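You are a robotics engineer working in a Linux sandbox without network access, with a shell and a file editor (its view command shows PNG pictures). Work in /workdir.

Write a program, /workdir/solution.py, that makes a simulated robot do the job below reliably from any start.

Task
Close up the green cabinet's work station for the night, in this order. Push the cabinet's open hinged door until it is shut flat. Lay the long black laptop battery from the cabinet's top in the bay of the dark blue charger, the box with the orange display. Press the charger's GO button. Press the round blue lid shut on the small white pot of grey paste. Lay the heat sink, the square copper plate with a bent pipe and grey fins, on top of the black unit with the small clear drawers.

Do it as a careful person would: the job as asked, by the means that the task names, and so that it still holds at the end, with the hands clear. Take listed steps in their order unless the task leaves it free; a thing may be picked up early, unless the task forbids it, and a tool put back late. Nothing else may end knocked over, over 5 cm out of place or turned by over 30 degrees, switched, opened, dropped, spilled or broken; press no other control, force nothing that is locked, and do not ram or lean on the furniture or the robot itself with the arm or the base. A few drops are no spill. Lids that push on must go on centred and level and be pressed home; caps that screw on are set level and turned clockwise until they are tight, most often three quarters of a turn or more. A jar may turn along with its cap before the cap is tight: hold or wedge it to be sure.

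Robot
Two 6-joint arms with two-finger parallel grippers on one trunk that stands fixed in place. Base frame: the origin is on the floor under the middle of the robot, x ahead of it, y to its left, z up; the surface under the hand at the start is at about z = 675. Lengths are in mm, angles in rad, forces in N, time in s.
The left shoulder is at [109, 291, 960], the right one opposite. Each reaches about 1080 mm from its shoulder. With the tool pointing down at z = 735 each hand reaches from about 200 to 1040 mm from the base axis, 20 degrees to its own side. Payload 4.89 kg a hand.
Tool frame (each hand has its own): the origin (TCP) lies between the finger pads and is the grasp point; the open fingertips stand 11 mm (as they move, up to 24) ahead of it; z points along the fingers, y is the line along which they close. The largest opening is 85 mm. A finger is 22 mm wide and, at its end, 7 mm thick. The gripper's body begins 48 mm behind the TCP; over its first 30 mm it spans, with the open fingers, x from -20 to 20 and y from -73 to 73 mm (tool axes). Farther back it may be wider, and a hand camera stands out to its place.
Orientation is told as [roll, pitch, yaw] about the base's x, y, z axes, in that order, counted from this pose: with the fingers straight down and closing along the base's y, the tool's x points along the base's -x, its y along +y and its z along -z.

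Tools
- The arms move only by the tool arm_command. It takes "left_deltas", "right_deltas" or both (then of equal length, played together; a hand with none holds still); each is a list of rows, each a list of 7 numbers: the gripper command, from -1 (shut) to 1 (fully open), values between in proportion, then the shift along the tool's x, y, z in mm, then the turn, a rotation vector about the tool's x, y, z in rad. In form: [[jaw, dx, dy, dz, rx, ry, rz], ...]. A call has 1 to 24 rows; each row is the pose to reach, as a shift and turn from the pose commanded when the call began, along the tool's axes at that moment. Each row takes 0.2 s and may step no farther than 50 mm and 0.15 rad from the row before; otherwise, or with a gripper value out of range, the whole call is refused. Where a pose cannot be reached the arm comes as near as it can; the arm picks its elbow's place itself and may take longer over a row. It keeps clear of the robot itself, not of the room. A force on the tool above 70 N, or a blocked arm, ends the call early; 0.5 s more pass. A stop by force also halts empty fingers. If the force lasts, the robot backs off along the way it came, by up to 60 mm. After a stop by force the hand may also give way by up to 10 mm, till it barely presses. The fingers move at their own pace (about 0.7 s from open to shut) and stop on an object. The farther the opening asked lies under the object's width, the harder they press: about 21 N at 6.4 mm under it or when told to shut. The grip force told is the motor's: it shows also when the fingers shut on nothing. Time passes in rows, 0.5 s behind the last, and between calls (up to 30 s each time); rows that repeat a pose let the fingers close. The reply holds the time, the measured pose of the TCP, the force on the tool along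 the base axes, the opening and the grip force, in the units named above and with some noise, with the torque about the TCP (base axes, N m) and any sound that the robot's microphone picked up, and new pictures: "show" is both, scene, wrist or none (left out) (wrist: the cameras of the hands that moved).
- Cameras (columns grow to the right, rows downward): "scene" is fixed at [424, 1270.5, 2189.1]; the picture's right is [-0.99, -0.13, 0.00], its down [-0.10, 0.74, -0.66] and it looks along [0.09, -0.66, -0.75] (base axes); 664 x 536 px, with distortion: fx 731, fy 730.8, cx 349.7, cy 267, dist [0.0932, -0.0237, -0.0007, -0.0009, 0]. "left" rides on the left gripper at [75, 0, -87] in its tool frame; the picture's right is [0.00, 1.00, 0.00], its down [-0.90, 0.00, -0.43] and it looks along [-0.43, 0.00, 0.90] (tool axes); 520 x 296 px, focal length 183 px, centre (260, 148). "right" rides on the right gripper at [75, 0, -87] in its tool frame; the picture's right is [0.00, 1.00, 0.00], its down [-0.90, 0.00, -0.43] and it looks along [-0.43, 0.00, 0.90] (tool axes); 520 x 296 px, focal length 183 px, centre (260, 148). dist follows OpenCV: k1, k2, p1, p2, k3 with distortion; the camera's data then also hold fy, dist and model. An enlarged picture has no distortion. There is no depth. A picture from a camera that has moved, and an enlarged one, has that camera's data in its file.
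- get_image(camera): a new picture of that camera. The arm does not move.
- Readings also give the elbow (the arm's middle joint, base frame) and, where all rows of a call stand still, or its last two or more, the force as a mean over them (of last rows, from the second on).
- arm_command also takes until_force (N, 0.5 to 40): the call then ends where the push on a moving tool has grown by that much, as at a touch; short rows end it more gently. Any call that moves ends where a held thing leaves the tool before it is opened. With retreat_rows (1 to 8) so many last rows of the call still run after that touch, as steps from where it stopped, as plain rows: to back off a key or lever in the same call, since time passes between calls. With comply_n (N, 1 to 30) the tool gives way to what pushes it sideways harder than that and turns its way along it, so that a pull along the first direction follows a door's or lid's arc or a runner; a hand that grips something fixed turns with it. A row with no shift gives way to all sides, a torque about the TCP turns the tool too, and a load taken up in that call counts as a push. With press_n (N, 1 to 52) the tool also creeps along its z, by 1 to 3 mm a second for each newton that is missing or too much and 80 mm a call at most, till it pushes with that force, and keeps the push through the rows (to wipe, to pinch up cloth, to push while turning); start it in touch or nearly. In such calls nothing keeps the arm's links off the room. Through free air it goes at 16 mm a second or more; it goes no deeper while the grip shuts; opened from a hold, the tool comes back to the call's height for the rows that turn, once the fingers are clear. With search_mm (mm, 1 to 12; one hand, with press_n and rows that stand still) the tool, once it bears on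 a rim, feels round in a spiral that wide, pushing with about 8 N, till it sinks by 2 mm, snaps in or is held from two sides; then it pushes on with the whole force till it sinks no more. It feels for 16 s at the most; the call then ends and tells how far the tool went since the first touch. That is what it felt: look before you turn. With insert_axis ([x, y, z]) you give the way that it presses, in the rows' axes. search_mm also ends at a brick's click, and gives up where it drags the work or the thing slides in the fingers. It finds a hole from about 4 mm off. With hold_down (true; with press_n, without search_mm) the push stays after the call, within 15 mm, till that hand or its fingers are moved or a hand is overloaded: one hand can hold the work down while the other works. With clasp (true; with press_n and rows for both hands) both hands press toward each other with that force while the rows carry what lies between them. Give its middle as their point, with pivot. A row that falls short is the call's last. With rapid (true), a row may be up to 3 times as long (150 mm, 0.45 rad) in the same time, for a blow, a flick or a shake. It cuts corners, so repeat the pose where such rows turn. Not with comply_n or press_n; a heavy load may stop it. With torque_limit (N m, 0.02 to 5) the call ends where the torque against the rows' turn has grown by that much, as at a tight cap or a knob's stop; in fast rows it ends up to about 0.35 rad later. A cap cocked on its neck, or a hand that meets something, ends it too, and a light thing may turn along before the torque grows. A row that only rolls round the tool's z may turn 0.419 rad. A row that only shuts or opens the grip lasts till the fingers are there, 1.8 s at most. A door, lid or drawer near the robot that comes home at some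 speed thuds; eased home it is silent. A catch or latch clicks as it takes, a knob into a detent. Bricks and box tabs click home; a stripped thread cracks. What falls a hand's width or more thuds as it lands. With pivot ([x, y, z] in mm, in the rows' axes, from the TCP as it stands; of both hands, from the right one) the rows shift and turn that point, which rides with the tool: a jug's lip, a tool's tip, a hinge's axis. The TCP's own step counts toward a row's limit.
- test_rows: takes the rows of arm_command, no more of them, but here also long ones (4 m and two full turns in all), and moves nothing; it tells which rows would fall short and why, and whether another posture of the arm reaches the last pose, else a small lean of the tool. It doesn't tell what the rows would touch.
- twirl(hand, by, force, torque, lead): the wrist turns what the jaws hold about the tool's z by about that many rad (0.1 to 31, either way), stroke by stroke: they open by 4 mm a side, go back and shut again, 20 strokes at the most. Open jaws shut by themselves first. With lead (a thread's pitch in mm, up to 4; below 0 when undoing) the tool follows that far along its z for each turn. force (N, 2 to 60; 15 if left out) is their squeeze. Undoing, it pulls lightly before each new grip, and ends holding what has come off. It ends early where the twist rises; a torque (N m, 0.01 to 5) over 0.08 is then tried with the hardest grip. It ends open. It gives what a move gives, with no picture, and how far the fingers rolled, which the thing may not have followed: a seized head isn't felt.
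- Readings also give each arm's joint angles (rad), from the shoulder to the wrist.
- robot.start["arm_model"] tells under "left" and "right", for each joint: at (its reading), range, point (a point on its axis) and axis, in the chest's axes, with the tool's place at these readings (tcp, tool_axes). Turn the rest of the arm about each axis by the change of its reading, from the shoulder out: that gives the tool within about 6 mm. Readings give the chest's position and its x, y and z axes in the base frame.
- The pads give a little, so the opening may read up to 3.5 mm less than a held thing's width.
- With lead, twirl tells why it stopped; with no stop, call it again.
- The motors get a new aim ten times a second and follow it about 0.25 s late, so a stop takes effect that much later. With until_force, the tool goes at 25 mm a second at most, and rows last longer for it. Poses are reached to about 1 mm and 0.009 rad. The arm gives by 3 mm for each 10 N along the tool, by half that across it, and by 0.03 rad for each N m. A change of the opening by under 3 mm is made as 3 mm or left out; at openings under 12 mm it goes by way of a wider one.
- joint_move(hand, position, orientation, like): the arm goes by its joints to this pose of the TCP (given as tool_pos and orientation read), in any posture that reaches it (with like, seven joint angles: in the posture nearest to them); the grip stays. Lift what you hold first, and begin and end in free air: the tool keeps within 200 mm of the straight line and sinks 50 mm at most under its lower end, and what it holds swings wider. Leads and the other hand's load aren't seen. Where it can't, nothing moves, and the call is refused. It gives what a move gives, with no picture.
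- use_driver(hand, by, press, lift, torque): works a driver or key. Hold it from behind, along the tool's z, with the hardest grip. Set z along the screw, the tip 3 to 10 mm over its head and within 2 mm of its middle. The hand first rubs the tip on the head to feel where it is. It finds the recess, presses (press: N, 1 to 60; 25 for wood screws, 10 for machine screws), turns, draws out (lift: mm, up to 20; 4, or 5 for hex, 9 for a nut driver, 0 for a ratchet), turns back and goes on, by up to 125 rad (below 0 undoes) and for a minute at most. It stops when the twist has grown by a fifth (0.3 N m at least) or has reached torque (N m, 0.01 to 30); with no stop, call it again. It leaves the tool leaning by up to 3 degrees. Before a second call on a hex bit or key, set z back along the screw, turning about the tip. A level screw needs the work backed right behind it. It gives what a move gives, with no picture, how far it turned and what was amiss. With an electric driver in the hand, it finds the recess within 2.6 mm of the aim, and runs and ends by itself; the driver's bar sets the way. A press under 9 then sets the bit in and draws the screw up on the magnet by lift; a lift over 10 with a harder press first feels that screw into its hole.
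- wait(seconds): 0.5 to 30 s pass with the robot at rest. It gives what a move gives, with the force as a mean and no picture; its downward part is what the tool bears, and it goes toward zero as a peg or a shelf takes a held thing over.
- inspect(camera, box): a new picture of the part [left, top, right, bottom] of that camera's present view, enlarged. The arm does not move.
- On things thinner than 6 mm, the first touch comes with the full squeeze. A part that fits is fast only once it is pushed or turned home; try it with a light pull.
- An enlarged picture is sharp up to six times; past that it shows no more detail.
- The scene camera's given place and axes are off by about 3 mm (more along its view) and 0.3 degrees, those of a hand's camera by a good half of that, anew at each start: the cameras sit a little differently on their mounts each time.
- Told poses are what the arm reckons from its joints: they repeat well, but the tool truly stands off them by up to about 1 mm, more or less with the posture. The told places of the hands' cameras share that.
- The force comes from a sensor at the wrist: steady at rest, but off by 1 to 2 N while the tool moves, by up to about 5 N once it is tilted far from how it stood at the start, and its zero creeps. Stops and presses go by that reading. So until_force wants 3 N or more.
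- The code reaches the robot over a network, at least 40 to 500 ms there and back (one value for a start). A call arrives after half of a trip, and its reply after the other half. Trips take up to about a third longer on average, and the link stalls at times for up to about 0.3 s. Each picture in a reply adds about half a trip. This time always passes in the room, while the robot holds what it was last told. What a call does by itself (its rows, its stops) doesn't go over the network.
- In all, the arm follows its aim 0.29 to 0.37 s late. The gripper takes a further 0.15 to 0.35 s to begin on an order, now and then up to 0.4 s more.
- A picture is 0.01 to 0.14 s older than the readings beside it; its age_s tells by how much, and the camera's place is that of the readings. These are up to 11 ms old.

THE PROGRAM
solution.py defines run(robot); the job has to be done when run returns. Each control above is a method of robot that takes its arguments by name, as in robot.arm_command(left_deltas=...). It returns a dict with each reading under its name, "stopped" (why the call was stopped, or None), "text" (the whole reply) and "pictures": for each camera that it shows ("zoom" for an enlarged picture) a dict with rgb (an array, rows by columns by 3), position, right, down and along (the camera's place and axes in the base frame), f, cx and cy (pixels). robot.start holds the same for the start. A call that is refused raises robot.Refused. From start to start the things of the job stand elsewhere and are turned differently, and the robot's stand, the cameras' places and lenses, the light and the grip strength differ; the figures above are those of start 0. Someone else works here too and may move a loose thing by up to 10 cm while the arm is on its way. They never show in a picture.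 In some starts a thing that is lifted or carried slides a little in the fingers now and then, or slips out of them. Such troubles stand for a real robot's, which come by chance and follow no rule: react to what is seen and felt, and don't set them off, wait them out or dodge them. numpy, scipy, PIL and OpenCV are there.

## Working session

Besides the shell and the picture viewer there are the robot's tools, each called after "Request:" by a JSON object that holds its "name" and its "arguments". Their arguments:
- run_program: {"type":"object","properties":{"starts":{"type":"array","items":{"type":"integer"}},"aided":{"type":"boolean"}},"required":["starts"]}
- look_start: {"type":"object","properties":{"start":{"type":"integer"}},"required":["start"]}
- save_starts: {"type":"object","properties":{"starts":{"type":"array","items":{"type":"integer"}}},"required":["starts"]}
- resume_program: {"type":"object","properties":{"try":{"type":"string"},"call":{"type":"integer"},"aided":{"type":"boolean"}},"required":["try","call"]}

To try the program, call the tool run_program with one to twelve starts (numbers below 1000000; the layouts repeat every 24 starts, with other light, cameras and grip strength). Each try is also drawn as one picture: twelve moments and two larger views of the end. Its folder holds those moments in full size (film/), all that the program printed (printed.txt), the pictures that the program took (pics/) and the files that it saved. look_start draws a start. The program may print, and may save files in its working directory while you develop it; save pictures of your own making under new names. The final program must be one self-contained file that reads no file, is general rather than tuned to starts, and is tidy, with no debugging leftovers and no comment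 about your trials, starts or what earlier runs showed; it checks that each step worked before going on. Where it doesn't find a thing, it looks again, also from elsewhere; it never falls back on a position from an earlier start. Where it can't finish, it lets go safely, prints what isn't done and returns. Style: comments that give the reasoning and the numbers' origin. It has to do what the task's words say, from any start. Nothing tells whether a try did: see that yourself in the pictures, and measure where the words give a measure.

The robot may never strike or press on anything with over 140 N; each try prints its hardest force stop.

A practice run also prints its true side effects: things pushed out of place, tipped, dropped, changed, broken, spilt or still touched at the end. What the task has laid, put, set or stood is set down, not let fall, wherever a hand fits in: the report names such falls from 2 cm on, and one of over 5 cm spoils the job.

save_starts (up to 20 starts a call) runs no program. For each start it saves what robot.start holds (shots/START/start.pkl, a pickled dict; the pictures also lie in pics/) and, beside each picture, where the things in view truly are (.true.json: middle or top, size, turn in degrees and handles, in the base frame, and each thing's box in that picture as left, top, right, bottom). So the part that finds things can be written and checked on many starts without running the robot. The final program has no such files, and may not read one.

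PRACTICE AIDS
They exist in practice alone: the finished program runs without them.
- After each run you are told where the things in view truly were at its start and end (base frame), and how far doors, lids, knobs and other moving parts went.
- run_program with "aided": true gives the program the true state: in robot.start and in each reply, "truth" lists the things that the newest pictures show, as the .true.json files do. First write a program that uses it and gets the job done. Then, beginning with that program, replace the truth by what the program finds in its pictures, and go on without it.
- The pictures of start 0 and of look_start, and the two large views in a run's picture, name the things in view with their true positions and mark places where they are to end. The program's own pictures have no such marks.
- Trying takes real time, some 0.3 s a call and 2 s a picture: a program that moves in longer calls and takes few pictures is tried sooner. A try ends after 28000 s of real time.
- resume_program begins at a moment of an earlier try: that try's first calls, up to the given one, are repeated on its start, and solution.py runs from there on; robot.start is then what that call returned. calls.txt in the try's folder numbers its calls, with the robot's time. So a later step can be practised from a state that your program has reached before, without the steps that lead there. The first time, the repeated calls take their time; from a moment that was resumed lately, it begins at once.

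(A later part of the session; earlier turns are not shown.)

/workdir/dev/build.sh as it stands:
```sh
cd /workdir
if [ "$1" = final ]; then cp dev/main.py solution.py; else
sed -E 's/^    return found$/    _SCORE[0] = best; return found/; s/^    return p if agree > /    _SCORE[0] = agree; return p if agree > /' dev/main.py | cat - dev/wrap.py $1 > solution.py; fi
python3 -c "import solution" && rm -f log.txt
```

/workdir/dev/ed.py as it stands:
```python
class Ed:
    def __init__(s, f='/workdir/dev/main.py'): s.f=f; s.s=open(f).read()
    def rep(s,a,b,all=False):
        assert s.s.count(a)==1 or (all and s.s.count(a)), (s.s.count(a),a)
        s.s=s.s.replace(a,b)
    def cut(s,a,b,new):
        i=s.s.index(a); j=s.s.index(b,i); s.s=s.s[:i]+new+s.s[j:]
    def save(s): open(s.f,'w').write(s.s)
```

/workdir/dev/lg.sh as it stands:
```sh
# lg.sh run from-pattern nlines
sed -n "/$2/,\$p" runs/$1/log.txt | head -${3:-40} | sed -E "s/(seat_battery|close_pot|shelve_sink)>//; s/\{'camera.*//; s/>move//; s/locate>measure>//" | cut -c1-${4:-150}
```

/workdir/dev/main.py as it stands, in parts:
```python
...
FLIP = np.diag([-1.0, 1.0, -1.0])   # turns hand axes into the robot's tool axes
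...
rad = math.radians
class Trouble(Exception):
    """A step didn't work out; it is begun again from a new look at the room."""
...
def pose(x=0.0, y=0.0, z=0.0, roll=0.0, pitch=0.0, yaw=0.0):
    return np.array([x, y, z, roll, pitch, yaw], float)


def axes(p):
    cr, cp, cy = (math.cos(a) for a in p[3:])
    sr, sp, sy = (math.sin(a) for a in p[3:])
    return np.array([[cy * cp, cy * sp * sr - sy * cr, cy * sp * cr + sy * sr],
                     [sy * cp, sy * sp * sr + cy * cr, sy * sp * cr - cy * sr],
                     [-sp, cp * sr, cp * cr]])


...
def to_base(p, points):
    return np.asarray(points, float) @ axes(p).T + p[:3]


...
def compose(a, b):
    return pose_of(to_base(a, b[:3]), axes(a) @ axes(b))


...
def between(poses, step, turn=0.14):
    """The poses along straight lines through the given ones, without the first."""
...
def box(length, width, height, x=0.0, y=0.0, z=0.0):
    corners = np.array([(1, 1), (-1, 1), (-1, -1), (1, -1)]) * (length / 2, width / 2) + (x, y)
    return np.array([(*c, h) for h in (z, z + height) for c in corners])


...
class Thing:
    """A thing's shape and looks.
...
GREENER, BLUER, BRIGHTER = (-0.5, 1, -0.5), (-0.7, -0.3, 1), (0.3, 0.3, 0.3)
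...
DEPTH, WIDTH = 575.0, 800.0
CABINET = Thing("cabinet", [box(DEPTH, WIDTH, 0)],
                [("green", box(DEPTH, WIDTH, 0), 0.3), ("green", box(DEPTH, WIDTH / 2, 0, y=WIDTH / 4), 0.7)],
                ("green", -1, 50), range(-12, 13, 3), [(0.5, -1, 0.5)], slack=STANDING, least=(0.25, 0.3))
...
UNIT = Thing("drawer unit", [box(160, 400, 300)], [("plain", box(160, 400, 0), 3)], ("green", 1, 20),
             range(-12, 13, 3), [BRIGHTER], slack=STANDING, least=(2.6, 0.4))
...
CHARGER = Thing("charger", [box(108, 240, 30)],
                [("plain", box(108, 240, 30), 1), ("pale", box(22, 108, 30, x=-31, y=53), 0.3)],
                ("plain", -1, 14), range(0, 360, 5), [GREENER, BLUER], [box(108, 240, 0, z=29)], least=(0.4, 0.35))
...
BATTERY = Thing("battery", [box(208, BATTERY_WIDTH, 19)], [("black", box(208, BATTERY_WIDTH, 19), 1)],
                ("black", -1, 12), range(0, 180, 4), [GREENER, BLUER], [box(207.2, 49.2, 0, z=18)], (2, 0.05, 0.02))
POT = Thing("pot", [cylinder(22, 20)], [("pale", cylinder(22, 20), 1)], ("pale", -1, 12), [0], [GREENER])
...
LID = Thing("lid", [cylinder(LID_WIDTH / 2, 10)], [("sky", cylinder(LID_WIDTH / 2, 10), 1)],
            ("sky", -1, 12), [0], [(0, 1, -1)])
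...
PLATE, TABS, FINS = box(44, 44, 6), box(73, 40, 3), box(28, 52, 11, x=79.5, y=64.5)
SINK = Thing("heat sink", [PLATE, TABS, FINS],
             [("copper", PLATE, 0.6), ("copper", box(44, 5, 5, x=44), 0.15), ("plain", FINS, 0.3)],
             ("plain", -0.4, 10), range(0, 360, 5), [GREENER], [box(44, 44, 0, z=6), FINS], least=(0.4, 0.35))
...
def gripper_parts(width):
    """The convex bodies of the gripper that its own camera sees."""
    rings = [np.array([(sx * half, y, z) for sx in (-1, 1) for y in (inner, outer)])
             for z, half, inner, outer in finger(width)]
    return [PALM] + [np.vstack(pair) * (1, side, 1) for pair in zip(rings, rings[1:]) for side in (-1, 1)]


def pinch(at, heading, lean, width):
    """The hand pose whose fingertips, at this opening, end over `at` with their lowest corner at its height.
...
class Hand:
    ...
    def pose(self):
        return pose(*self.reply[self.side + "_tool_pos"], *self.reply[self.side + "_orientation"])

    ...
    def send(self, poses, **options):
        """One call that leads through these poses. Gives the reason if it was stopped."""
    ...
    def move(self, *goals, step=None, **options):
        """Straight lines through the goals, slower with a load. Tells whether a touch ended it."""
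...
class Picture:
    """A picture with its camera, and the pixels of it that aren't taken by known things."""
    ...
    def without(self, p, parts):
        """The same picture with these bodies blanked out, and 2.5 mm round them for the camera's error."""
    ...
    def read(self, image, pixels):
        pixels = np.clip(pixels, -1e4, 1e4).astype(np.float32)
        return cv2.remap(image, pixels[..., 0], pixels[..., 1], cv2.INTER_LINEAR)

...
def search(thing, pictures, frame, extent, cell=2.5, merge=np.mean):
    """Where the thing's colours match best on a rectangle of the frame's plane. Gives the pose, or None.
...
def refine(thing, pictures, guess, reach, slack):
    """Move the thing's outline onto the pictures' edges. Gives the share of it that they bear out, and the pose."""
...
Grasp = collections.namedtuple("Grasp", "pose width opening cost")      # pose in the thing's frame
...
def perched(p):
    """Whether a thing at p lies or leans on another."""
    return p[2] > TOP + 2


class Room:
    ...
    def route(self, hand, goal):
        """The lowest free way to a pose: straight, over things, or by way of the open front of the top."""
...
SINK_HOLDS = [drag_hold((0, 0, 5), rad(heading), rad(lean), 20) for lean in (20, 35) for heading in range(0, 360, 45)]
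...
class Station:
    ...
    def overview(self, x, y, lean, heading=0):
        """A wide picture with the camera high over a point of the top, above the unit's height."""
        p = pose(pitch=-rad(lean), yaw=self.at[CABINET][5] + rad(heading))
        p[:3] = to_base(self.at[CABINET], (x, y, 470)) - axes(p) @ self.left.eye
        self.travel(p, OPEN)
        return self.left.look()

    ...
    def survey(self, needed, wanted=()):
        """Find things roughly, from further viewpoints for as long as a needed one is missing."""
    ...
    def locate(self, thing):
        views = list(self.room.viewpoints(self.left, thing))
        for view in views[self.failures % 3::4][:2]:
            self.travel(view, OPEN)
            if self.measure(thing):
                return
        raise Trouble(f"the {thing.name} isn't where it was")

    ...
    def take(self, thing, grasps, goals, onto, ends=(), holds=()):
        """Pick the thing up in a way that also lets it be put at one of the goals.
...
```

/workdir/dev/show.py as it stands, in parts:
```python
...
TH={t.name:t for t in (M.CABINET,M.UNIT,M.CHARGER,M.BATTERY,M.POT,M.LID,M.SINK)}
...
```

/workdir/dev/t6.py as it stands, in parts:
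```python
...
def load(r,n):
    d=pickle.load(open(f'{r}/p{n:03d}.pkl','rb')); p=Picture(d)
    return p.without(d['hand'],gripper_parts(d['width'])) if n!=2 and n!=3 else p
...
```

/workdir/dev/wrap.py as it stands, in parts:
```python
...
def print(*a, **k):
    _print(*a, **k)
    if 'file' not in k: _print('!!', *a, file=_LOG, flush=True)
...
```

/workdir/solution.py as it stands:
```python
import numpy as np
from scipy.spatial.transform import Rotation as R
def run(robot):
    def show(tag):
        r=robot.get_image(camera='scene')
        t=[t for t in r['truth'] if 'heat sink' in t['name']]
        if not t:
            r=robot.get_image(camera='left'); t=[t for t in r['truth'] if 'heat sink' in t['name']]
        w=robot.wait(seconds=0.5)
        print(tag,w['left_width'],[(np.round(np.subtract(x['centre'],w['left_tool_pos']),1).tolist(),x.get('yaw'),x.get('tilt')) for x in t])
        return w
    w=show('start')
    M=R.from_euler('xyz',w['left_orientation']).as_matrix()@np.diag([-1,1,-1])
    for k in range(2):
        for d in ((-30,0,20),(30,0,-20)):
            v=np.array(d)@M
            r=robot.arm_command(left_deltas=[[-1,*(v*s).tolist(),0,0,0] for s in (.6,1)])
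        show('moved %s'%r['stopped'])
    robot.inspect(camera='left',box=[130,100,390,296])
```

```bash
cd /workdir; cat dev/e7.py | head -40; cat > dev/e9.py <<'E'


# ======== test only: the heat sink step alone, with the load let go part way along the carry
import random as _rnd
_drops = [4]
_travel = Station.travel
def _t(self, goal, opening=None):
    hand = self.left
    if hand.load and _sys._getframe(1).f_code.co_name == 'carry' and _drops[0] > 0:
        _drops[0] -= 1
        path = between([hand.aim, *self.room.route(hand, goal)], 25)
        k = _rnd.randint(4, len(path) - 3)
        hand.send(path[:k][:24]); rest = path[:k][24:]
        if rest: hand.send(rest)
        hand.load = None; hand.opening = hand.width + 8
        at = hand.aim.copy(); hand.send(path[k:k + 3]); hand.robot.wait(seconds=1)
        r = hand.robot.get_image(camera='scene')
        t = [(t['centre'], t.get('yaw'), t.get('tilt')) for t in r['truth'] if 'heat sink' in t['name']]
        raise Trouble('DROP at %s -> %s' % (at[:3].round(), t))
    return _travel(self, goal, opening)
Station.travel = _t
for _n in ('shut_door', 'seat_battery', 'press_go', 'close_pot'): setattr(Station, _n, lambda self: None)
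Station.close_pot = lambda self: self.survey([CHARGER, BATTERY, POT, LID])
E
sh dev/build.sh dev/e9.py
```

```text
# fault injection: each load is let fall once, somewhere on its way
_done=set(); _carry=Station.carry
def _drop(self,goals,onto):
    hand=self.left; thing,held=hand.load
    if thing in _done: return _carry(self,goals,onto)
    _done.add(thing); rng=np.random.default_rng(int(abs(self.robot.start['pictures']['scene']['position'][0])*10)+len(_done))
    load,hand.load=hand.load,None; goal,so=self.room.placing(hand,thing,held,hand.width,goals,onto); hand.load=load
    way=self.room.route(hand,so)
    if thing is not SINK: way.append(hand.bringing(compose(self.at[onto],goal.pose))+pose(z=goal.standoff[2]))
    path=between([hand.aim,*way],3)
    if thing is SINK: path=[p for p in path[:next(k for k,p in enumerate(path) if p[2]>hand.aim[2]+45)]]
    u=rng.uniform(0.3,0.95) if thing is not LID else rng.uniform(0.65,1)
    k=int(u*len(path)); hand.move(*path[:k:6],path[k])
    hand.load=None; hand.grip(min(hand.width+10,OPEN))
    raise Trouble(f'TEST drop of the {thing.name} at {u:.2f}')
Station.carry=_drop
```

Request:
{"name": "run_program", "arguments": {"starts": [0,1,3,4,7,18], "aided": true}}

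```text
start 0: the program ran to its end; ended at 38 s after 30 calls; force stops 0; side effects: none; picture: runs/027_start0/film.png
truly, at the start (base frame, mm): green cabinet left door middle [436.0, 343.0, 341.0], turned to 15.0 degrees (shut 0.0, open 100.0); high-capacity spare battery middle [780.0, 115.0, 689.0], turned -91.0 degrees; battery charger bay top [655.0, 150.0, 693.0], turned -90.0 degrees; charge button middle [606.0, 70.0, 707.0], slid to -0.0 (shut 0.0, open 2.0); thermal paste pot middle [724.0, 321.0, 685.0], turned -137.0 degrees; copper heat sink middle [836.0, 339.0, 680.0], turned 88.0 degrees; small parts cabinet top top [920.0, -40.0, 975.0], turned -90.0 degrees
truly, at the end (base frame, mm): green cabinet left door middle [436.0, 343.0, 341.0], turned to 15.0 degrees (shut 0.0, open 100.0); high-capacity spare battery middle [780.0, 115.0, 689.0], turned -91.0 degrees; battery charger bay top [655.0, 150.0, 693.0], turned -90.0 degrees; charge button middle [606.0, 70.0, 707.0], slid to -0.0 (shut 0.0, open 2.0); thermal paste pot middle [724.0, 321.0, 685.0], turned -137.0 degrees; copper heat sink middle [898.0, 99.0, 980.0], turned 57.0 degrees; small parts cabinet top top [920.0, -40.0, 975.0], turned -90.0 degrees; top left small parts cabinet drawer middle [915.0, 105.0, 923.0], slid to 0.0 (shut 0.0, open 125.0); plastic paste spreader middle [583.0, 364.0, 678.0], turned -10.0 degrees; paste pot lid middle [700.0, 420.0, 680.0], turned -90.0 degrees; battery charger middle [638.0, 150.0, 690.0], turned -90.0 degrees; second left small parts cabinet drawer middle [915.0, 105.0, 850.0], slid to 0.0 (shut 0.0, open 125.0); top second small parts cabinet drawer middle [915.0, 8.0, 923.0], slid to 0.0 (shut 0.0,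 open 125.0); battery charger plug middle [1044.0, 250.0, 860.0], turned -90.0 degrees
truly, parts that move: green cabinet left door turns from 0 (shut) to 100 (open) degrees: 15 at the start, 15 to 15 on the way, 15 at the end; charge button slides from 0 (shut) to 2 (open) mm: -0 at the start, -0 to -0 on the way, -0 at the end; top left small parts cabinet drawer slides from 0 (shut) to 125 (open) mm: 0 at the start, 0 to 0 on the way, 0 at the end; second left small parts cabinet drawer slides from 0 (shut) to 125 (open) mm: 0 at the start, 0 to 0 on the way, 0 at the end; top second small parts cabinet drawer slides from 0 (shut) to 125 (open) mm: 0 at the start, 0 to 0 on the way, 0 at the end; third left small parts cabinet drawer slides from 0 (shut) to 125 (open) mm: 0 at the start, 0 to 0 on the way, 0 at the end; bottom left small parts cabinet drawer slides from 0 (shut) to 125 (open) mm: 0 at the start, 0 to 0 on the way, 0 at the end; second second small parts cabinet drawer slides from 0 (shut) to 125 (open) mm: 0 at the start, 0 to 0 on the way, 0 at the end
lay the heat sink on the unit: DROP at [ 886.  187. 1027.] -> [([898.0, 99.0, 980.0], 57.0, 0)]
All done.

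start 1: the program ran to its end; ended at 164 s after 101 calls; force stops 0; side effects: heat sink was dropped, not set down; picture: runs/027_start1/film.png
truly, at the start (base frame, mm): green cabinet left door middle [436.0, 243.0, 341.0], turned to 15.0 degrees (shut 0.0, open 100.0); high-capacity spare battery middle [811.0, -3.0, 686.0], turned 91.0 degrees; battery charger bay top [655.0, 50.0, 693.0], turned -90.0 degrees; charge button middle [606.0, -30.0, 707.0], slid to -0.0 (shut 0.0, open 2.0); thermal paste pot middle [731.0, 222.0, 685.0], turned -101.0 degrees; copper heat sink middle [950.0, 260.0, 680.0], turned 21.0 degrees; small parts cabinet top top [920.0, -140.0, 975.0], turned -90.0 degrees
truly, at the end (base frame, mm): green cabinet left door middle [436.0, 243.0, 341.0], turned to 15.0 degrees (shut 0.0, open 100.0); high-capacity spare battery middle [811.0, -3.0, 686.0], turned 91.0 degrees; battery charger bay top [655.0, 50.0, 693.0], turned -90.0 degrees; charge button middle [606.0, -30.0, 707.0], slid to -0.0 (shut 0.0, open 2.0); thermal paste pot middle [731.0, 222.0, 685.0], turned -101.0 degrees; copper heat sink middle [917.0, -85.0, 980.0], turned 45.0 degrees; top left small parts cabinet drawer middle [915.0, 5.0, 923.0], slid to 0.0 (shut 0.0, open 125.0); plastic paste spreader middle [583.0, 264.0, 678.0], turned -10.0 degrees; paste pot lid middle [700.0, 320.0, 680.0], turned -90.0 degrees; second left small parts cabinet drawer middle [915.0, 5.0, 850.0], slid to 0.0 (shut 0.0, open 125.0); battery charger middle [638.0, 50.0, 690.0], turned -90.0 degrees; top second small parts cabinet drawer middle [915.0, -92.0, 923.0], slid to 0.0 (shut 0.0, open 125.0); battery charger plug middle [1044.0, 150.0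, 860.0], turned -90.0 degrees; third left small parts cabinet drawer middle [915.0, 5.0, 777.0], slid to 0.0 (shut 0.0, open 125.0); battery charger cord middle [909.0, 148.0, 703.0]
truly, parts that move: green cabinet left door turns from 0 (shut) to 100 (open) degrees: 15 at the start, 15 to 15 on the way, 15 at the end; charge button slides from 0 (shut) to 2 (open) mm: -0 at the start, -0 to -0 on the way, -0 at the end; top left small parts cabinet drawer slides from 0 (shut) to 125 (open) mm: 0 at the start, 0 to 0 on the way, 0 at the end; second left small parts cabinet drawer slides from 0 (shut) to 125 (open) mm: 0 at the start, 0 to 0 on the way, 0 at the end; top second small parts cabinet drawer slides from 0 (shut) to 125 (open) mm: 0 at the start, 0 to 0 on the way, 0 at the end; third left small parts cabinet drawer slides from 0 (shut) to 125 (open) mm: 0 at the start, 0 to 0 on the way, 0 at the end; bottom left small parts cabinet drawer slides from 0 (shut) to 125 (open) mm: 0 at the start, 0 to 0 on the way, 0 at the end; second second small parts cabinet drawer slides from 0 (shut) to 125 (open) mm: 0 at the start, 0 to 0 on the way, 0 at the end
lay the heat sink on the unit: DROP at [ 927.  214. 1025.] -> [([909.0, 200.0, 684.0], 28.0, 3)]
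lay the heat sink on the unit: DROP at [ 927.  164. 1028.] -> [([869.0, 249.0, 680.0], 131.0, 0)]
lay the heat sink on the unit: DROP at [809. 262. 830.] -> [([864.0, 245.0, 680.0], 117.0, 0)]
lay the heat sink on the unit: DROP at [ 842.  182. 1028.] -> [([879.0, 128.0, 684.0], 104.0, 4)]
All done.

start 3: the program ran to its end; ended at 166 s after 101 calls; force stops 0; side effects: heat sink was dropped, not set down; picture: runs/027_start3/film.png
truly, at the start (base frame, mm): green cabinet left door middle [436.0, 343.0, 341.0], turned to 15.0 degrees (shut 0.0, open 100.0); high-capacity spare battery middle [813.0, 87.0, 687.0], turned -90.0 degrees; battery charger bay top [655.0, 150.0, 693.0], turned -90.0 degrees; charge button middle [606.0, 70.0, 707.0], slid to -0.0 (shut 0.0, open 2.0); thermal paste pot middle [733.0, 311.0, 685.0], turned 73.0 degrees; copper heat sink middle [872.0, 367.0, 680.0], turned -89.0 degrees; small parts cabinet top top [920.0, -40.0, 975.0], turned -90.0 degrees
truly, at the end (base frame, mm): green cabinet left door middle [436.0, 343.0, 341.0], turned to 15.0 degrees (shut 0.0, open 100.0); high-capacity spare battery middle [813.0, 86.0, 687.0], turned -90.0 degrees; battery charger bay top [655.0, 150.0, 693.0], turned -90.0 degrees; charge button middle [606.0, 70.0, 707.0], slid to -0.0 (shut 0.0, open 2.0); thermal paste pot middle [733.0, 311.0, 685.0], turned 73.0 degrees; copper heat sink middle [929.0, 50.0, 980.0], turned -136.0 degrees; small parts cabinet top top [920.0, -40.0, 975.0], turned -90.0 degrees; top left small parts cabinet drawer middle [915.0, 105.0, 923.0], slid to 0.0 (shut 0.0, open 125.0); plastic paste spreader middle [583.0, 364.0, 678.0], turned -10.0 degrees; paste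 pot lid middle [700.0, 420.0, 680.0], turned -90.0 degrees; second left small parts cabinet drawer middle [915.0, 105.0, 850.0], slid to 0.0 (shut 0.0, open 125.0); battery charger middle [638.0, 150.0, 690.0], turned -90.0 degrees; top second small parts cabinet drawer middle [915.0, 8.0, 923.0], slid to 0.0 (shut 0.0, open 125.0); battery charger plug middle [1044.0, 250.0, 860.0], turned -90.0 degrees
truly, parts that move: green cabinet left door turns from 0 (shut) to 100 (open) degrees: 15 at the start, 15 to 15 on the way, 15 at the end; charge button slides from 0 (shut) to 2 (open) mm: -0 at the start, -0 to -0 on the way, -0 at the end; top left small parts cabinet drawer slides from 0 (shut) to 125 (open) mm: 0 at the start, 0 to 0 on the way, 0 at the end; second left small parts cabinet drawer slides from 0 (shut) to 125 (open) mm: 0 at the start, 0 to 0 on the way, 0 at the end; top second small parts cabinet drawer slides from 0 (shut) to 125 (open) mm: 0 at the start, 0 to 0 on the way, 0 at the end; third left small parts cabinet drawer slides from 0 (shut) to 125 (open) mm: 0 at the start, 0 to 0 on the way, 0 at the end; bottom left small parts cabinet drawer slides from 0 (shut) to 125 (open) mm: 0 at the start, 0 to 0 on the way, 0 at the end; second second small parts cabinet drawer slides from 0 (shut) to 125 (open) mm: 0 at the start, 0 to 0 on the way, 0 at the end
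lay the heat sink on the unit: DROP at [ 886.  269. 1025.] -> [([896.0, 264.0, 685.0], -111.0, 4)]
lay the heat sink on the unit: DROP at [ 877.  218. 1025.] -> [([921.0, 249.0, 685.0], -115.0, 4)]
lay the heat sink on the unit: DROP at [840. 293. 862.] -> [([858.0, 265.0, 682.0], -119.0, 5)]
lay the heat sink on the unit: DROP at [835. 302. 951.] -> [([844.0, 297.0, 684.0], -137.0, 3)]
All done.

start 4: the program ran to its end; ended at 226 s after 154 calls; force stops 0; side effects: heat sink was dropped, not set down; picture: runs/027_start4/film.png
truly, at the start (base frame, mm): green cabinet left door middle [436.0, 243.0, 341.0], turned to 15.0 degrees (shut 0.0, open 100.0); high-capacity spare battery middle [797.0, 33.0, 684.0], turned -114.0 degrees; battery charger bay top [654.0, 50.0, 693.0], turned -90.0 degrees; charge button middle [606.0, -30.0, 707.0], slid to -0.0 (shut 0.0, open 2.0); thermal paste pot middle [719.0, 228.0, 685.0], turned -47.0 degrees; copper heat sink middle [962.0, 266.0, 680.0], turned -59.0 degrees; small parts cabinet top top [920.0, -140.0, 975.0], turned -90.0 degrees
truly, at the end (base frame, mm): green cabinet left door middle [436.0, 243.0, 341.0], turned to 15.0 degrees (shut 0.0, open 100.0); high-capacity spare battery middle [797.0, 33.0, 684.0], turned -114.0 degrees; battery charger bay top [654.0, 50.0, 693.0], turned -90.0 degrees; charge button middle [606.0, -30.0, 707.0], slid to -0.0 (shut 0.0, open 2.0); thermal paste pot middle [719.0, 228.0, 685.0], turned -47.0 degrees; copper heat sink middle [815.0, 74.0, 699.0], turned -180.0 degrees; small parts cabinet top top [920.0, -140.0, 975.0], turned -90.0 degrees; top left small parts cabinet drawer middle [915.0, 5.0, 923.0], slid to 0.0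 (shut 0.0, open 125.0); battery charger plug middle [1044.0, 150.0, 860.0], turned -90.0 degrees; paste pot lid middle [700.0, 320.0, 680.0], turned -90.0 degrees; second left small parts cabinet drawer middle [915.0, 5.0, 850.0], slid to 0.0 (shut 0.0, open 125.0)
truly, parts that move: green cabinet left door turns from 0 (shut) to 100 (open) degrees: 15 at the start, 15 to 15 on the way, 15 at the end; charge button slides from 0 (shut) to 2 (open) mm: -0 at the start, -0 to -0 on the way, -0 at the end; top left small parts cabinet drawer slides from 0 (shut) to 125 (open) mm: 0 at the start, 0 to 0 on the way, 0 at the end; second left small parts cabinet drawer slides from 0 (shut) to 125 (open) mm: 0 at the start, 0 to 0 on the way, 0 at the end; top second small parts cabinet drawer slides from 0 (shut) to 125 (open) mm: 0 at the start, 0 to 0 on the way, 0 at the end; third left small parts cabinet drawer slides from 0 (shut) to 125 (open) mm: 0 at the start, 0 to 0 on the way, 0 at the end; bottom left small parts cabinet drawer slides from 0 (shut) to 125 (open) mm: -0 at the start, -0 to -0 on the way, -0 at the end; second second small parts cabinet drawer slides from 0 (shut) to 125 (open) mm: 0 at the start, 0 to 0 on the way, 0 at the end
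lay the heat sink on the unit: DROP at [882. 280. 901.] -> [([883.0, 306.0, 680.0], -35.0, 0)]
lay the heat sink on the unit: DROP at [ 910.   40. 1025.] -> [([815.0, 74.0, 699.0], -180.0, 100)]
lay the heat sink on the unit: the heat sink isn't in view
lay the heat sink on the unit: the heat sink isn't in view
lay the heat sink on the unit: the heat sink isn't in view
lay the heat sink on the unit: the heat sink isn't in view
lay the heat sink on the unit: the heat sink isn't in view
lay the heat sink on the unit: the heat sink isn't in view
lay the heat sink on the unit: the heat sink isn't in view
lay the heat sink on the unit: the heat sink isn't in view
lay the heat sink on the unit: the heat sink isn't in view
lay the heat sink on the unit: the heat sink isn't in view
Not done: lay the heat sink on the unit, withdraw

start 7: the program ran to its end; ended at 254 s after 122 calls; force stops 0; side effects: heat sink was dropped, not set down; copper heat sink was let fall 27 cm into its place; picture: runs/027_start7/film.png
truly, at the start (base frame, mm): green cabinet left door middle [436.0, 343.0, 341.0], turned to 15.0 degrees (shut 0.0, open 100.0); high-capacity spare battery middle [828.0, 189.0, 684.0], turned -174.0 degrees; battery charger bay top [655.0, 150.0, 693.0], turned -90.0 degrees; charge button middle [606.0, 70.0, 707.0], slid to -0.0 (shut 0.0, open 2.0); thermal paste pot middle [536.0, 290.0, 685.0], turned -101.0 degrees; copper heat sink middle [836.0, 341.0, 680.0], turned -90.0 degrees; small parts cabinet top top [920.0, -40.0, 975.0], turned -90.0 degrees
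truly, at the end (base frame, mm): green cabinet left door middle [436.0, 343.0, 341.0], turned to 15.0 degrees (shut 0.0, open 100.0); high-capacity spare battery middle [828.0, 189.0, 684.0], turned -174.0 degrees; battery charger bay top [655.0, 150.0, 693.0], turned -90.0 degrees; charge button middle [606.0, 70.0, 707.0], slid to -0.0 (shut 0.0, open 2.0); thermal paste pot middle [536.0, 290.0, 685.0], turned -101.0 degrees; copper heat sink middle [850.0, 302.0, 682.0], turned 176.0 degrees; top left small parts cabinet drawer middle [915.0, 105.0, 923.0], slid to 0.0 (shut 0.0, open 125.0); second left small parts cabinet drawer middle [915.0, 105.0, 850.0], slid to 0.0 (shut 0.0, open 125.0); top second small parts cabinet drawer middle [915.0, 8.0, 923.0], slid to 0.0 (shut 0.0, open 125.0); battery charger plug middle [1044.0, 250.0, 860.0], turned -90.0 degrees; second second small parts cabinet drawer middle [915.0, 8.0, 850.0], slid to 0.0 (shut 0.0, open 125.0); third left small parts cabinet drawer middle [915.0, 105.0, 777.0], slid to 0.0 (shut 0.0, open 125.0); wireless card middle [881.0, 105.0, 761.0], turned -90.0 degrees; battery charger cord middle [910.0, 245.0, 703.0]; top third small parts cabinet drawer middle [915.0, -89.0, 923.0], slid to 0.0 (shut 0.0, open 125.0); third second small parts cabinet drawer middle [915.0, 8.0, 777.0], slid to 0.0 (shut 0.0, open 125.0)
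truly, parts that move: green cabinet left door turns from 0 (shut) to 100 (open) degrees: 15 at the start, 15 to 15 on the way, 15 at the end; charge button slides from 0 (shut) to 2 (open) mm: -0 at the start, -0 to -0 on the way, -0 at the end; top left small parts cabinet drawer slides from 0 (shut) to 125 (open) mm: 0 at the start, 0 to 0 on the way, 0 at the end; second left small parts cabinet drawer slides from 0 (shut) to 125 (open) mm: 0 at the start, 0 to 0 on the way, 0 at the end; top second small parts cabinet drawer slides from 0 (shut) to 125 (open) mm: 0 at the start, 0 to 0 on the way, 0 at the end; third left small parts cabinet drawer slides from 0 (shut) to 125 (open) mm: 0 at the start, 0 to 0 on the way, 0 at the end; bottom left small parts cabinet drawer slides from 0 (shut) to 125 (open) mm: 0 at the start, 0 to 0 on the way, 0 at the end; second second small parts cabinet drawer slides from 0 (shut) to 125 (open) mm: 0 at the start, 0 to 0 on the way, 0 at the end
lay the heat sink on the unit: DROP at [ 860.  240. 1025.] -> [([850.0, 302.0, 682.0], 176.0, 179)]
lay the heat sink on the unit: the heat sink isn't where it was
lay the heat sink on the unit: the heat sink isn't where it was
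lay the heat sink on the unit: the heat sink isn't where it was
lay the heat sink on the unit: the heat sink isn't where it was
lay the heat sink on the unit: the heat sink isn't where it was
lay the heat sink on the unit: the heat sink isn't where it was
lay the heat sink on the unit: the heat sink isn't where it was
lay the heat sink on the unit: the heat sink isn't where it was
lay the heat sink on the unit: the heat sink isn't where it was
lay the heat sink on the unit: the heat sink isn't where it was
lay the heat sink on the unit: the heat sink isn't where it was
Not done: lay the heat sink on the unit, withdraw

start 18: the program ran to its end; ended at 244 s after 154 calls; force stops 0; side effects: none; picture: runs/027_start18/film.png
truly, at the start (base frame, mm): green cabinet left door middle [436.0, 243.0, 341.0], turned to 15.0 degrees (shut 0.0, open 100.0); high-capacity spare battery middle [763.0, 52.0, 689.0], turned -72.0 degrees; battery charger bay top [655.0, 50.0, 693.0], turned -90.0 degrees; charge button middle [606.0, -30.0, 707.0], slid to -0.0 (shut 0.0, open 2.0); thermal paste pot middle [521.0, 159.0, 685.0], turned -93.0 degrees; copper heat sink middle [921.0, 269.0, 680.0], turned -49.0 degrees; small parts cabinet top top [920.0, -140.0, 975.0], turned -90.0 degrees
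truly, at the end (base frame, mm): green cabinet left door middle [436.0, 243.0, 341.0], turned to 15.0 degrees (shut 0.0, open 100.0); high-capacity spare battery middle [763.0, 52.0, 689.0], turned -72.0 degrees; battery charger bay top [655.0, 50.0, 693.0], turned -90.0 degrees; charge button middle [606.0, -30.0, 707.0], slid to -0.0 (shut 0.0, open 2.0); thermal paste pot middle [521.0, 159.0, 685.0], turned -93.0 degrees; copper heat sink middle [901.0, 52.0, 980.0], turned -113.0 degrees; top left small parts cabinet drawer middle [915.0, 5.0, 923.0], slid to 0.0 (shut 0.0, open 125.0); battery charger plug middle [1044.0, 150.0, 860.0], turned -90.0 degrees; paste pot lid middle [700.0, 320.0, 680.0], turned -90.0 degrees; second left small parts cabinet drawer middle [915.0, 5.0, 850.0], slid to 0.0 (shut 0.0, open 125.0)
truly, parts that move: green cabinet left door turns from 0 (shut) to 100 (open) degrees: 15 at the start, 15 to 15 on the way, 15 at the end; charge button slides from 0 (shut) to 2 (open) mm: -0 at the start, -0 to -0 on the way, -0 at the end; top left small parts cabinet drawer slides from 0 (shut) to 125 (open) mm: 0 at the start, 0 to 0 on the way, 0 at the end; second left small parts cabinet drawer slides from 0 (shut) to 125 (open) mm: 0 at the start, 0 to 0 on the way, 0 at the end; top second small parts cabinet drawer slides from 0 (shut) to 125 (open) mm: 0 at the start, 0 to 0 on the way, 0 at the end; third left small parts cabinet drawer slides from 0 (shut) to 125 (open) mm: 0 at the start, 0 to 0 on the way, 0 at the end; bottom left small parts cabinet drawer slides from 0 (shut) to 125 (open) mm: 0 at the start, 0 to 0 on the way, 0 at the end; second second small parts cabinet drawer slides from 0 (shut) to 125 (open) mm: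 0 at the start, 0 to 0 on the way, 0 at the end
lay the heat sink on the unit: DROP at [ 962.  236. 1002.] -> [([940.0, 271.0, 680.0], -67.0, 0)]
lay the heat sink on the unit: DROP at [ 896.   14. 1026.] -> [([901.0, 52.0, 980.0], -113.0, 0)]
lay the heat sink on the unit: the heat sink isn't in view
lay the heat sink on the unit: the heat sink isn't in view
lay the heat sink on the unit: the heat sink isn't in view
lay the heat sink on the unit: the heat sink isn't in view
lay the heat sink on the unit: the heat sink isn't in view
lay the heat sink on the unit: the heat sink isn't in view
lay the heat sink on the unit: the heat sink isn't in view
lay the heat sink on the unit: the heat sink isn't in view
lay the heat sink on the unit: the heat sink isn't in view
lay the heat sink on the unit: the heat sink isn't in view
Not done: lay the heat sink on the unit, withdraw
```

```bash
cd /workdir; sed -n '/DROP/,$p' runs/027_start7/log.txt | grep -E 'inspect|fit|search' | sed -E "s/\{'camera.*//" | cut -c1-110 | head -13; a=$(sed -n '/DROP/,$p' runs/027_start7/log.txt | grep -m1 inspect | cut -d' ' -f1); b=$(tac runs/027_start4/log.txt | grep -m4 'survey.*get_image' | tail -1 | cut -d' ' -f1); c=$(tac runs/027_start18/log.txt | grep -m1 'shelved.*get_image' | cut -d' ' -f1); python3 dev/show.py dev/m.png 3 1 $(printf 'runs/027_start7/p%03d.pkl! runs/027_start4/p%03d.pkl! runs/027_start18/p%03d.pkl!' $a $b $c)
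```

```text
      search heat sink None score 0.40 
      search heat sink [881.0 269.2 674.5 0.1 -0.1 -169.7] score 0.43 err [  9.3 -72.3  -1.9] yaw 176.0 tilt 1
32 shelve_sink>locate>measure>look inspect 
      search heat sink [882.1 266.1 675.0 0.0 -0.0 -169.7] score 0.55 err [ 10.3 -75.5  -1.5] yaw 176.0 tilt 1
      search heat sink [882.4 266.8 675.0 0.0 -0.0 -169.7] score 0.54 err [ 10.6 -74.7  -1.5] yaw 176.0 tilt 1
      fit heat sink None score 0.18 
34 shelve_sink>locate>measure>look inspect 
      search heat sink [887.5 258.9 675.0 0.0 -0.0 -169.7] score 0.52 err [ 15.7 -82.6  -1.5] yaw 176.0 tilt 1
      search heat sink [885.8 259.3 675.0 0.0 -0.0 -169.7] score 0.53 err [ 14.  -82.2  -1.5] yaw 176.0 tilt 1
      fit heat sink None score 0.17 
      search heat sink None score 0.40 
      search heat sink [881.0 269.2 674.5 0.0 -0.1 -164.7] score 0.42 err [ 12.8 -74.1  -2. ] yaw 176.0 tilt 1
41 shelve_sink>locate>measure>look inspect 
```

View /workdir/dev/m.png

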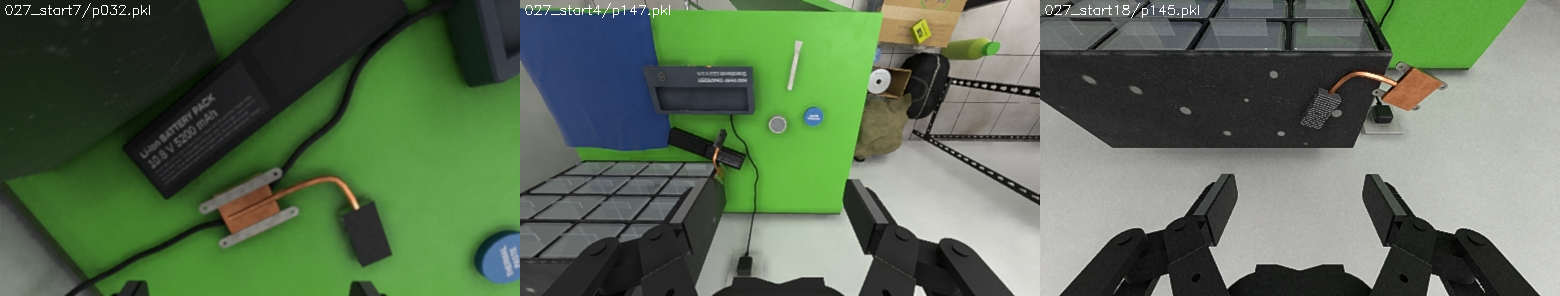

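```bash
cd /workdir; python3 - <<'E'
import sys; sys.path.insert(0,'dev')
from ed import Ed
e=Ed()
e.rep("""range(0, 360, 5), [GREENER], [box(44, 44, 0, z=6), FINS], least=(0.4, 0.35))
""","""range(0, 360, 5), [GREENER], [box(44, 44, 0, z=6), FINS], least=(0.4, 0.35))
# After a fall it may lie upside down: the pipe then bends right, and the steel tabs frame the plate.
FINS_OVER, PLATE_OVER = box(28, 52, 11, x=79.5, y=-64.5), box(44, 24, 9)
SINK_OVER = Thing("heat sink", [box(73, 44, 11), FINS_OVER],
                  [("copper", PLATE_OVER, 0.6), ("copper", box(44, 5, 5, x=44), 0.15), ("plain", FINS_OVER, 0.3)],
                  SINK.around, SINK.turns, [GREENER], [box(73, 42, 0, z=10), FINS_OVER], least=(0.4, 0.35))
""")
e.save()
E
cat > dev/t26.py <<'E'
import sys,pickle,glob,re; sys.path.insert(0,'/workdir/dev')
from main import *
import main
from show import TH
def test(r,n):
    d=pickle.load(open('%s/p%03d.pkl'%(r,int(n)),'rb')); at={TH[k]:v for k,v in d['at'].items()}
    T=[t for t in d['truth'] if 'sink' in t['name']][0]
    pic=Picture(d).without(d['hand'],gripper_parts(d['width'])).without(at[UNIT],UNIT.parts); out='%s/%s'%(r[5:],n)
    for th in (SINK,SINK_OVER):
        g=search(th,[pic],at[CABINET],(DEPTH+20,WIDTH))
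        if g is None: out+=' | None'; continue
        a,p=refine(th,[pic],g,10,None); out+=' | %.2f %s yaw %.0f'%(a,(to_base(p,th.middle)-T['centre']).round(0),np.degrees(p[5]))
    print(out,T['yaw'])
L=open('runs/027_start7/log.txt').read().split('DROP')[1]
for n in re.findall(r'(\d+) \S*survey\S* get_image',L)[:3]+re.findall(r'(\d+) \S*look inspect',L)[:6]: test('runs/027_start7',n)
for r in sorted(glob.glob('runs/024*')):
    test(r,re.findall(r'(\d+) shelve_sink>locate\S*look inspect',open(r+'/log.txt').read())[0])
E
python3 dev/t26.py
```

```text
027_start7/30 | 0.00 [  6. -73.  -2.] yaw -171 | 0.00 [ 2. -0. -2.] yaw -181 176.0
027_start7/39 | 0.00 [ 16. -75.  -2.] yaw -163 | 0.00 [ 2. -0. -2.] yaw -180 176.0
027_start7/48 | 0.00 [ 12. -73.  -2.] yaw -171 | 0.00 [ 1. -0. -2.] yaw -180 176.0
027_start7/32 | 0.18 [  8. -74.  -2.] yaw -171 | 0.44 [ 4.  4. -1.] yaw 175 176.0
027_start7/34 | 0.13 [ 16. -81.  -2.] yaw -167 | 0.45 [ 5. -2.  3.] yaw 176 176.0
027_start7/41 | 0.19 [  6. -73.  -2.] yaw -171 | 0.33 [-1.  3. -0.] yaw 176 176.0
027_start7/43 | 0.17 [ 11. -79.  -2.] yaw -172 | 0.49 [ 6. -1. -1.] yaw 177 176.0
027_start7/50 | 0.19 [  9. -74.  -2.] yaw -171 | 0.46 [ 4.  0. -2.] yaw 175 176.0
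027_start7/52 | 0.22 [  6. -73.  -2.] yaw -172 | 0.51 [ 3.  1. -2.] yaw 175 176.0
024_start85/105 | 0.85 [3. 3. 2.] yaw -155 | 0.24 [-7.  8.  3.] yaw -66 -155.0
024_start86/102 | 0.87 [-2. -0.  1.] yaw -171 | 0.06 [-16.  15.   0.] yaw -102 -171.0
024_start87/102 | 0.71 [ 1. -2.  3.] yaw -56 | 0.08 [  2. -24.  -1.] yaw 15 -56.0
024_start88/104 | 0.81 [-2. -1.  3.] yaw -92 | 0.07 [-28. -13.  -0.] yaw -20 -91.0
024_start89/103 | 0.88 [-2.  2.  1.] yaw -146 | 0.47 [-42.  57.   3.] yaw -145 -146.0
024_start90/90 | 0.84 [ 1. -3.  1.] yaw -49 | 0.09 [  1. -22.  -0.] yaw 20 -49.0
024_start91/107 | 0.85 [ 2. -1.  2.] yaw -20 | 0.19 [ 6. -9.  1.] yaw 67 -19.0
024_start92/215 | 0.82 [-2. -4. -1.] yaw -54 | 0.08 [ -2. -24.   1.] yaw 17 -54.0
024_start93/102 | 0.84 [ 0.  0. -0.] yaw -91 | 0.14 [-6. -9.  1.] yaw -6 -90.0
024_start94/126 | 0.83 [ 2. -1.  1.] yaw -76 | 0.20 [-4. -9.  1.] yaw 12 -76.0
024_start95/104 | 0.83 [3. 2. 0.] yaw -119 | 0.09 [-26.   3.   0.] yaw -47 -118.0
024_start96/101 | 0.77 [0. 1. 2.] yaw 88 | 0.14 [15.  4.  2.] yaw 184 88.0
```

```bash
cd /workdir; python3 - <<'E'
import sys; sys.path.insert(0,'dev')
from ed import Ed
e=Ed()
e.rep("""# The arm reaches the unit's top only with a leaning hand. The fins give a deeper hold than the plate.
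SINK_GRASPS = [Grasp(pinch(at, rad(heading + back), rad(lean), width), width, width + gap,
                     cost + abs(lean - 25) / 20 + (20 - gap) / 10)
               for at, heading, width, cost in (((79.5, 58, 1.5), 90, 28, 0), ((0, 0, 1), 0, 44, 3))
               for back in (0, 180) for lean in (25, 15, 35, 45) for gap in (20, 12)]
""","""

def sink_grasps(at, heading, width, cost):
    \"\"\"The arm reaches the unit's top only with a leaning hand.\"\"\"
    return [Grasp(pinch(at, rad(heading + back), rad(lean), width), width, width + gap,
                  cost + abs(lean - 25) / 20 + (20 - gap) / 10)
            for back in (0, 180) for lean in (25, 15, 35, 45) for gap in (20, 12)]


# The fins give a deeper hold than the plate.
SINK_GRASPS = {SINK: sink_grasps((79.5, 58, 1.5), 90, 28, 0) + sink_grasps((0, 0, 1), 0, 44, 3),
               SINK_OVER: sink_grasps((79.5, -58, 1.5), 90, 28, 0)}
""")
e.rep("if thing is not SINK and not perched(compose(self.origin, held)):","if thing in (BATTERY, LID) and not perched(compose(self.origin, held)):")
e.rep("""        return search(SINK, [self.overview(x, y, 30)], unit + pose(z=UNIT.height), UNIT.corners[0, :2] * 2) is not None
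""","""        picture, top = self.overview(x, y, 30), unit + pose(z=UNIT.height)
        return any(search(sink, [picture], top, UNIT.corners[0, :2] * 2) is not None for sink in (SINK, SINK_OVER))

    def find_sink(self):
        \"\"\"Locate the heat sink, and give the model that fits it. It can only lie upside down after a mishap.\"\"\"
        self.at.pop(SINK_OVER, None)
        try:
            self.survey([SINK])
            self.locate(SINK)
            return SINK
        except Trouble:
            if not self.failures:
                raise
        self.at.pop(SINK, None)
        self.survey([SINK_OVER])
        self.locate(SINK_OVER)
        return SINK_OVER
""")
e.rep("""        self.survey([SINK])
        self.locate(SINK)
        # Turns""","""        sink = self.find_sink()
        # Turns""")
e.rep("corners = to_base(pose(yaw=rad(turn)), SINK.corners)","corners = to_base(pose(yaw=rad(turn)), sink.corners)")
e.rep("self.take(SINK, SINK_GRASPS, goals, UNIT, holds=SINK_HOLDS)","self.take(sink, SINK_GRASPS[sink], goals, UNIT, holds=SINK_HOLDS)")
e.save()
E
grep -n -m1 -B6 DROP runs/027_start7/log.txt | cut -c1-100; sed -i 's/^import random as _rnd/import random as _rnd/' dev/e9.py
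cat > dev/e10.py <<'E'


# ======== test only: the heat sink step alone; the sink is first turned over by rolling the wrist and letting go
_flip = [2]
_carry = Station.carry
def _c(self, goals, onto):
    hand = self.left
    if _flip[0] > 0 and hand.load[0] is SINK:
        _flip[0] -= 1
        mid = pose(760, 380 + self.at[CABINET][1] - 150, 900, 0, hand.aim[4], hand.aim[5])
        hand.move(hand.aim + pose(z=120), mid)
        # swing about the level line from the fins to the plate till it is past upright
        s = compose(hand.pose, hand.load[1]); ax = axes(s) @ np.array([.78, .62, 0])
        best = None
        for sg, an in itertools.product((1, -1), (120, 110, 100)):
            for ax in (axes(s)[:, 0], axes(s)[:, 1]):
                if best is None and np.dot(Rotation.from_rotvec(ax * sg * rad(an)).apply(axes(hand.aim)[:, 2]), (0, 0, 1)) > -0.15: best = ax * sg * rad(an)
        tool = axes(hand.aim) @ FLIP; rv = best @ tool
        hand.reply = hand.robot.arm_command(left_deltas=[[-1, 0, 0, 0, *(rv * k / 18).tolist()] for k in range(1, 19)])
        hand.robot.arm_command(left_deltas=[[0.6, 0, 0, 0, 0, 0, 0]] * 6)
        hand.load = None; hand.opening = 68
        hand.reply = hand.robot.arm_command(left_deltas=[[0.6, 0, 0, 0, *(-rv * k / 18).tolist()] for k in range(1, 19)]); hand.aim = hand.pose
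        r = hand.robot.get_image(camera='scene')
        raise Trouble('DROP -> %s' % [(t['centre'], t.get('yaw'), t.get('tilt')) for t in r['truth'] if 'heat sink' in t['name']])
    return _carry(self, goals, onto)
Station.carry = _c
for _n in ('shut_door', 'seat_battery', 'press_go'): setattr(Station, _n, lambda self: None)
Station.close_pot = lambda self: self.survey([CHARGER, BATTERY, POT, LID])
E
cat > dev/e11.py <<'E'


# ======== test only: go on from a resumed moment with the heat sink step
import pickle as _p2
_init2 = Station.__init__
def _i2(self, robot):
    now = robot.start
    old = _p2.load(open('/workdir/runs/027_start7/start.pkl', 'rb'))
    robot.start = old; _init2(self, robot)
    for h in (self.left, self.right): h.reply = robot.wait(seconds=0.5); h.aim = h.pose
    names = {t.name: t for t in (CABINET, UNIT, CHARGER, BATTERY, POT, LID)}
    self.at.update({names[k]: v for k, v in _p2.load(open('/workdir/runs/027_start7/p030.pkl', 'rb'))['at'].items() if k in names})
Station.__init__ = _i2
for _n in ('find_furniture', 'shut_door', 'seat_battery', 'press_go', 'close_pot'): setattr(Station, _n, lambda self: None)
E
sh dev/build.sh dev/e11.py; sed -n '24,31p' runs/027_start7/calls.txt | cut -c1-80
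```

```text
35-19 31.7 shelve_sink>take>close_on>grip 3 [800.7 364.9 701.2 -0.1 -25.3 89.5] F [-1.0, 0.8, 4.1] w
36-20 33.9 shelve_sink>take>lift>move 5 [799.9 365.1 728.7 0.0 -25.2 89.5] F [0.1, 0.2, -3.2] w 44.0
37-21 38.7 shelve_sink>carry>_t 18 [860.0 239.9 1024.4 0.1 -25.4 62.1] F [0.4, 0.1, -2.4] w 44.0 41.
38-22 40.4 shelve_sink>carry>_t 3 [890.0 177.4 1024.0 0.5 -25.4 47.9] F [-0.6, -0.1, -1.4] w 52.1 0.
39-23 shelve_sink>carry>_t wait {'seconds': 1}
40-24 shelve_sink>carry>_t get_image {'camera': 'scene'}
41:!! lay the heat sink on the unit: DROP at [ 860.  240. 1025.] -> [([850.0, 302.0, 682.0], 176.0, 
24 42.7 s get_image
25 44.4 s arm_command
26 46.9 s arm_command
27 48.9 s arm_command
28 49.3 s get_image
29 52.5 s arm_command
30 52.9 s get_image
31 56.7 s arm_command
```

Request:
{"name": "resume_program", "arguments": {"try": "027_start7", "call": 28, "aided": true}}

```text
start 7: the program ran to its end; ended at 128 s after 35 calls; force stops 0; side effects: none; picture: runs/028_start7/film.png
truly, at the start (base frame, mm): green cabinet left door middle [436.0, 343.0, 341.0], turned to 15.0 degrees (shut 0.0, open 100.0); high-capacity spare battery middle [828.0, 189.0, 684.0], turned -174.0 degrees; battery charger bay top [655.0, 150.0, 693.0], turned -90.0 degrees; charge button middle [606.0, 70.0, 707.0], slid to -0.0 (shut 0.0, open 2.0); thermal paste pot middle [536.0, 290.0, 685.0], turned -101.0 degrees; copper heat sink middle [836.0, 341.0, 680.0], turned -90.0 degrees; small parts cabinet top top [920.0, -40.0, 975.0], turned -90.0 degrees
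truly, at the end (base frame, mm): green cabinet left door middle [436.0, 343.0, 341.0], turned to 15.0 degrees (shut 0.0, open 100.0); high-capacity spare battery middle [828.0, 189.0, 684.0], turned -174.0 degrees; battery charger bay top [655.0, 150.0, 693.0], turned -90.0 degrees; charge button middle [606.0, 70.0, 707.0], slid to -0.0 (shut 0.0, open 2.0); thermal paste pot middle [536.0, 290.0, 685.0], turned -101.0 degrees; copper heat sink middle [936.0, 49.0, 979.0], turned 119.0 degrees; small parts cabinet top top [920.0, -40.0, 975.0], turned -90.0 degrees; top left small parts cabinet drawer middle [915.0, 105.0, 923.0], slid to 0.0 (shut 0.0, open 125.0); plastic paste spreader middle [583.0, 364.0, 678.0], turned -10.0 degrees; paste pot lid middle [700.0, 420.0, 680.0], turned -90.0 degrees; second left small parts cabinet drawer middle [915.0, 105.0, 850.0], slid to 0.0 (shut 0.0, open 125.0); battery charger middle [638.0, 150.0, 690.0], turned -90.0 degrees; wireless card middle [881.0, 105.0, 761.0], turned -90.0 degrees; top second small parts cabinet drawer middle [915.0, 8.0, 923.0], slid to 0.0 (shut 0.0, open 125.0); battery charger plug middle [1044.0, 250.0, 860.0], turned -90.0 degrees; third left small parts cabinet drawer middle [915.0, 105.0, 777.0], slid to 0.0 (shut 0.0, open 125.0)
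truly, parts that move: green cabinet left door turns from 0 (shut) to 100 (open) degrees: 15 at the start, 15 to 15 on the way, 15 at the end; charge button slides from 0 (shut) to 2 (open) mm: -0 at the start, -0 to -0 on the way, -0 at the end; top left small parts cabinet drawer slides from 0 (shut) to 125 (open) mm: 0 at the start, 0 to 0 on the way, 0 at the end; second left small parts cabinet drawer slides from 0 (shut) to 125 (open) mm: 0 at the start, 0 to 0 on the way, 0 at the end; top second small parts cabinet drawer slides from 0 (shut) to 125 (open) mm: 0 at the start, 0 to 0 on the way, 0 at the end; third left small parts cabinet drawer slides from 0 (shut) to 125 (open) mm: 0 at the start, 0 to 0 on the way, 0 at the end; bottom left small parts cabinet drawer slides from 0 (shut) to 125 (open) mm: 0 at the start, 0 to 0 on the way, 0 at the end; second second small parts cabinet drawer slides from 0 (shut) to 125 (open) mm: 0 at the start, 0 to 0 on the way, 0 at the end
lay the heat sink on the unit: the heat sink isn't where it was
All done.
```

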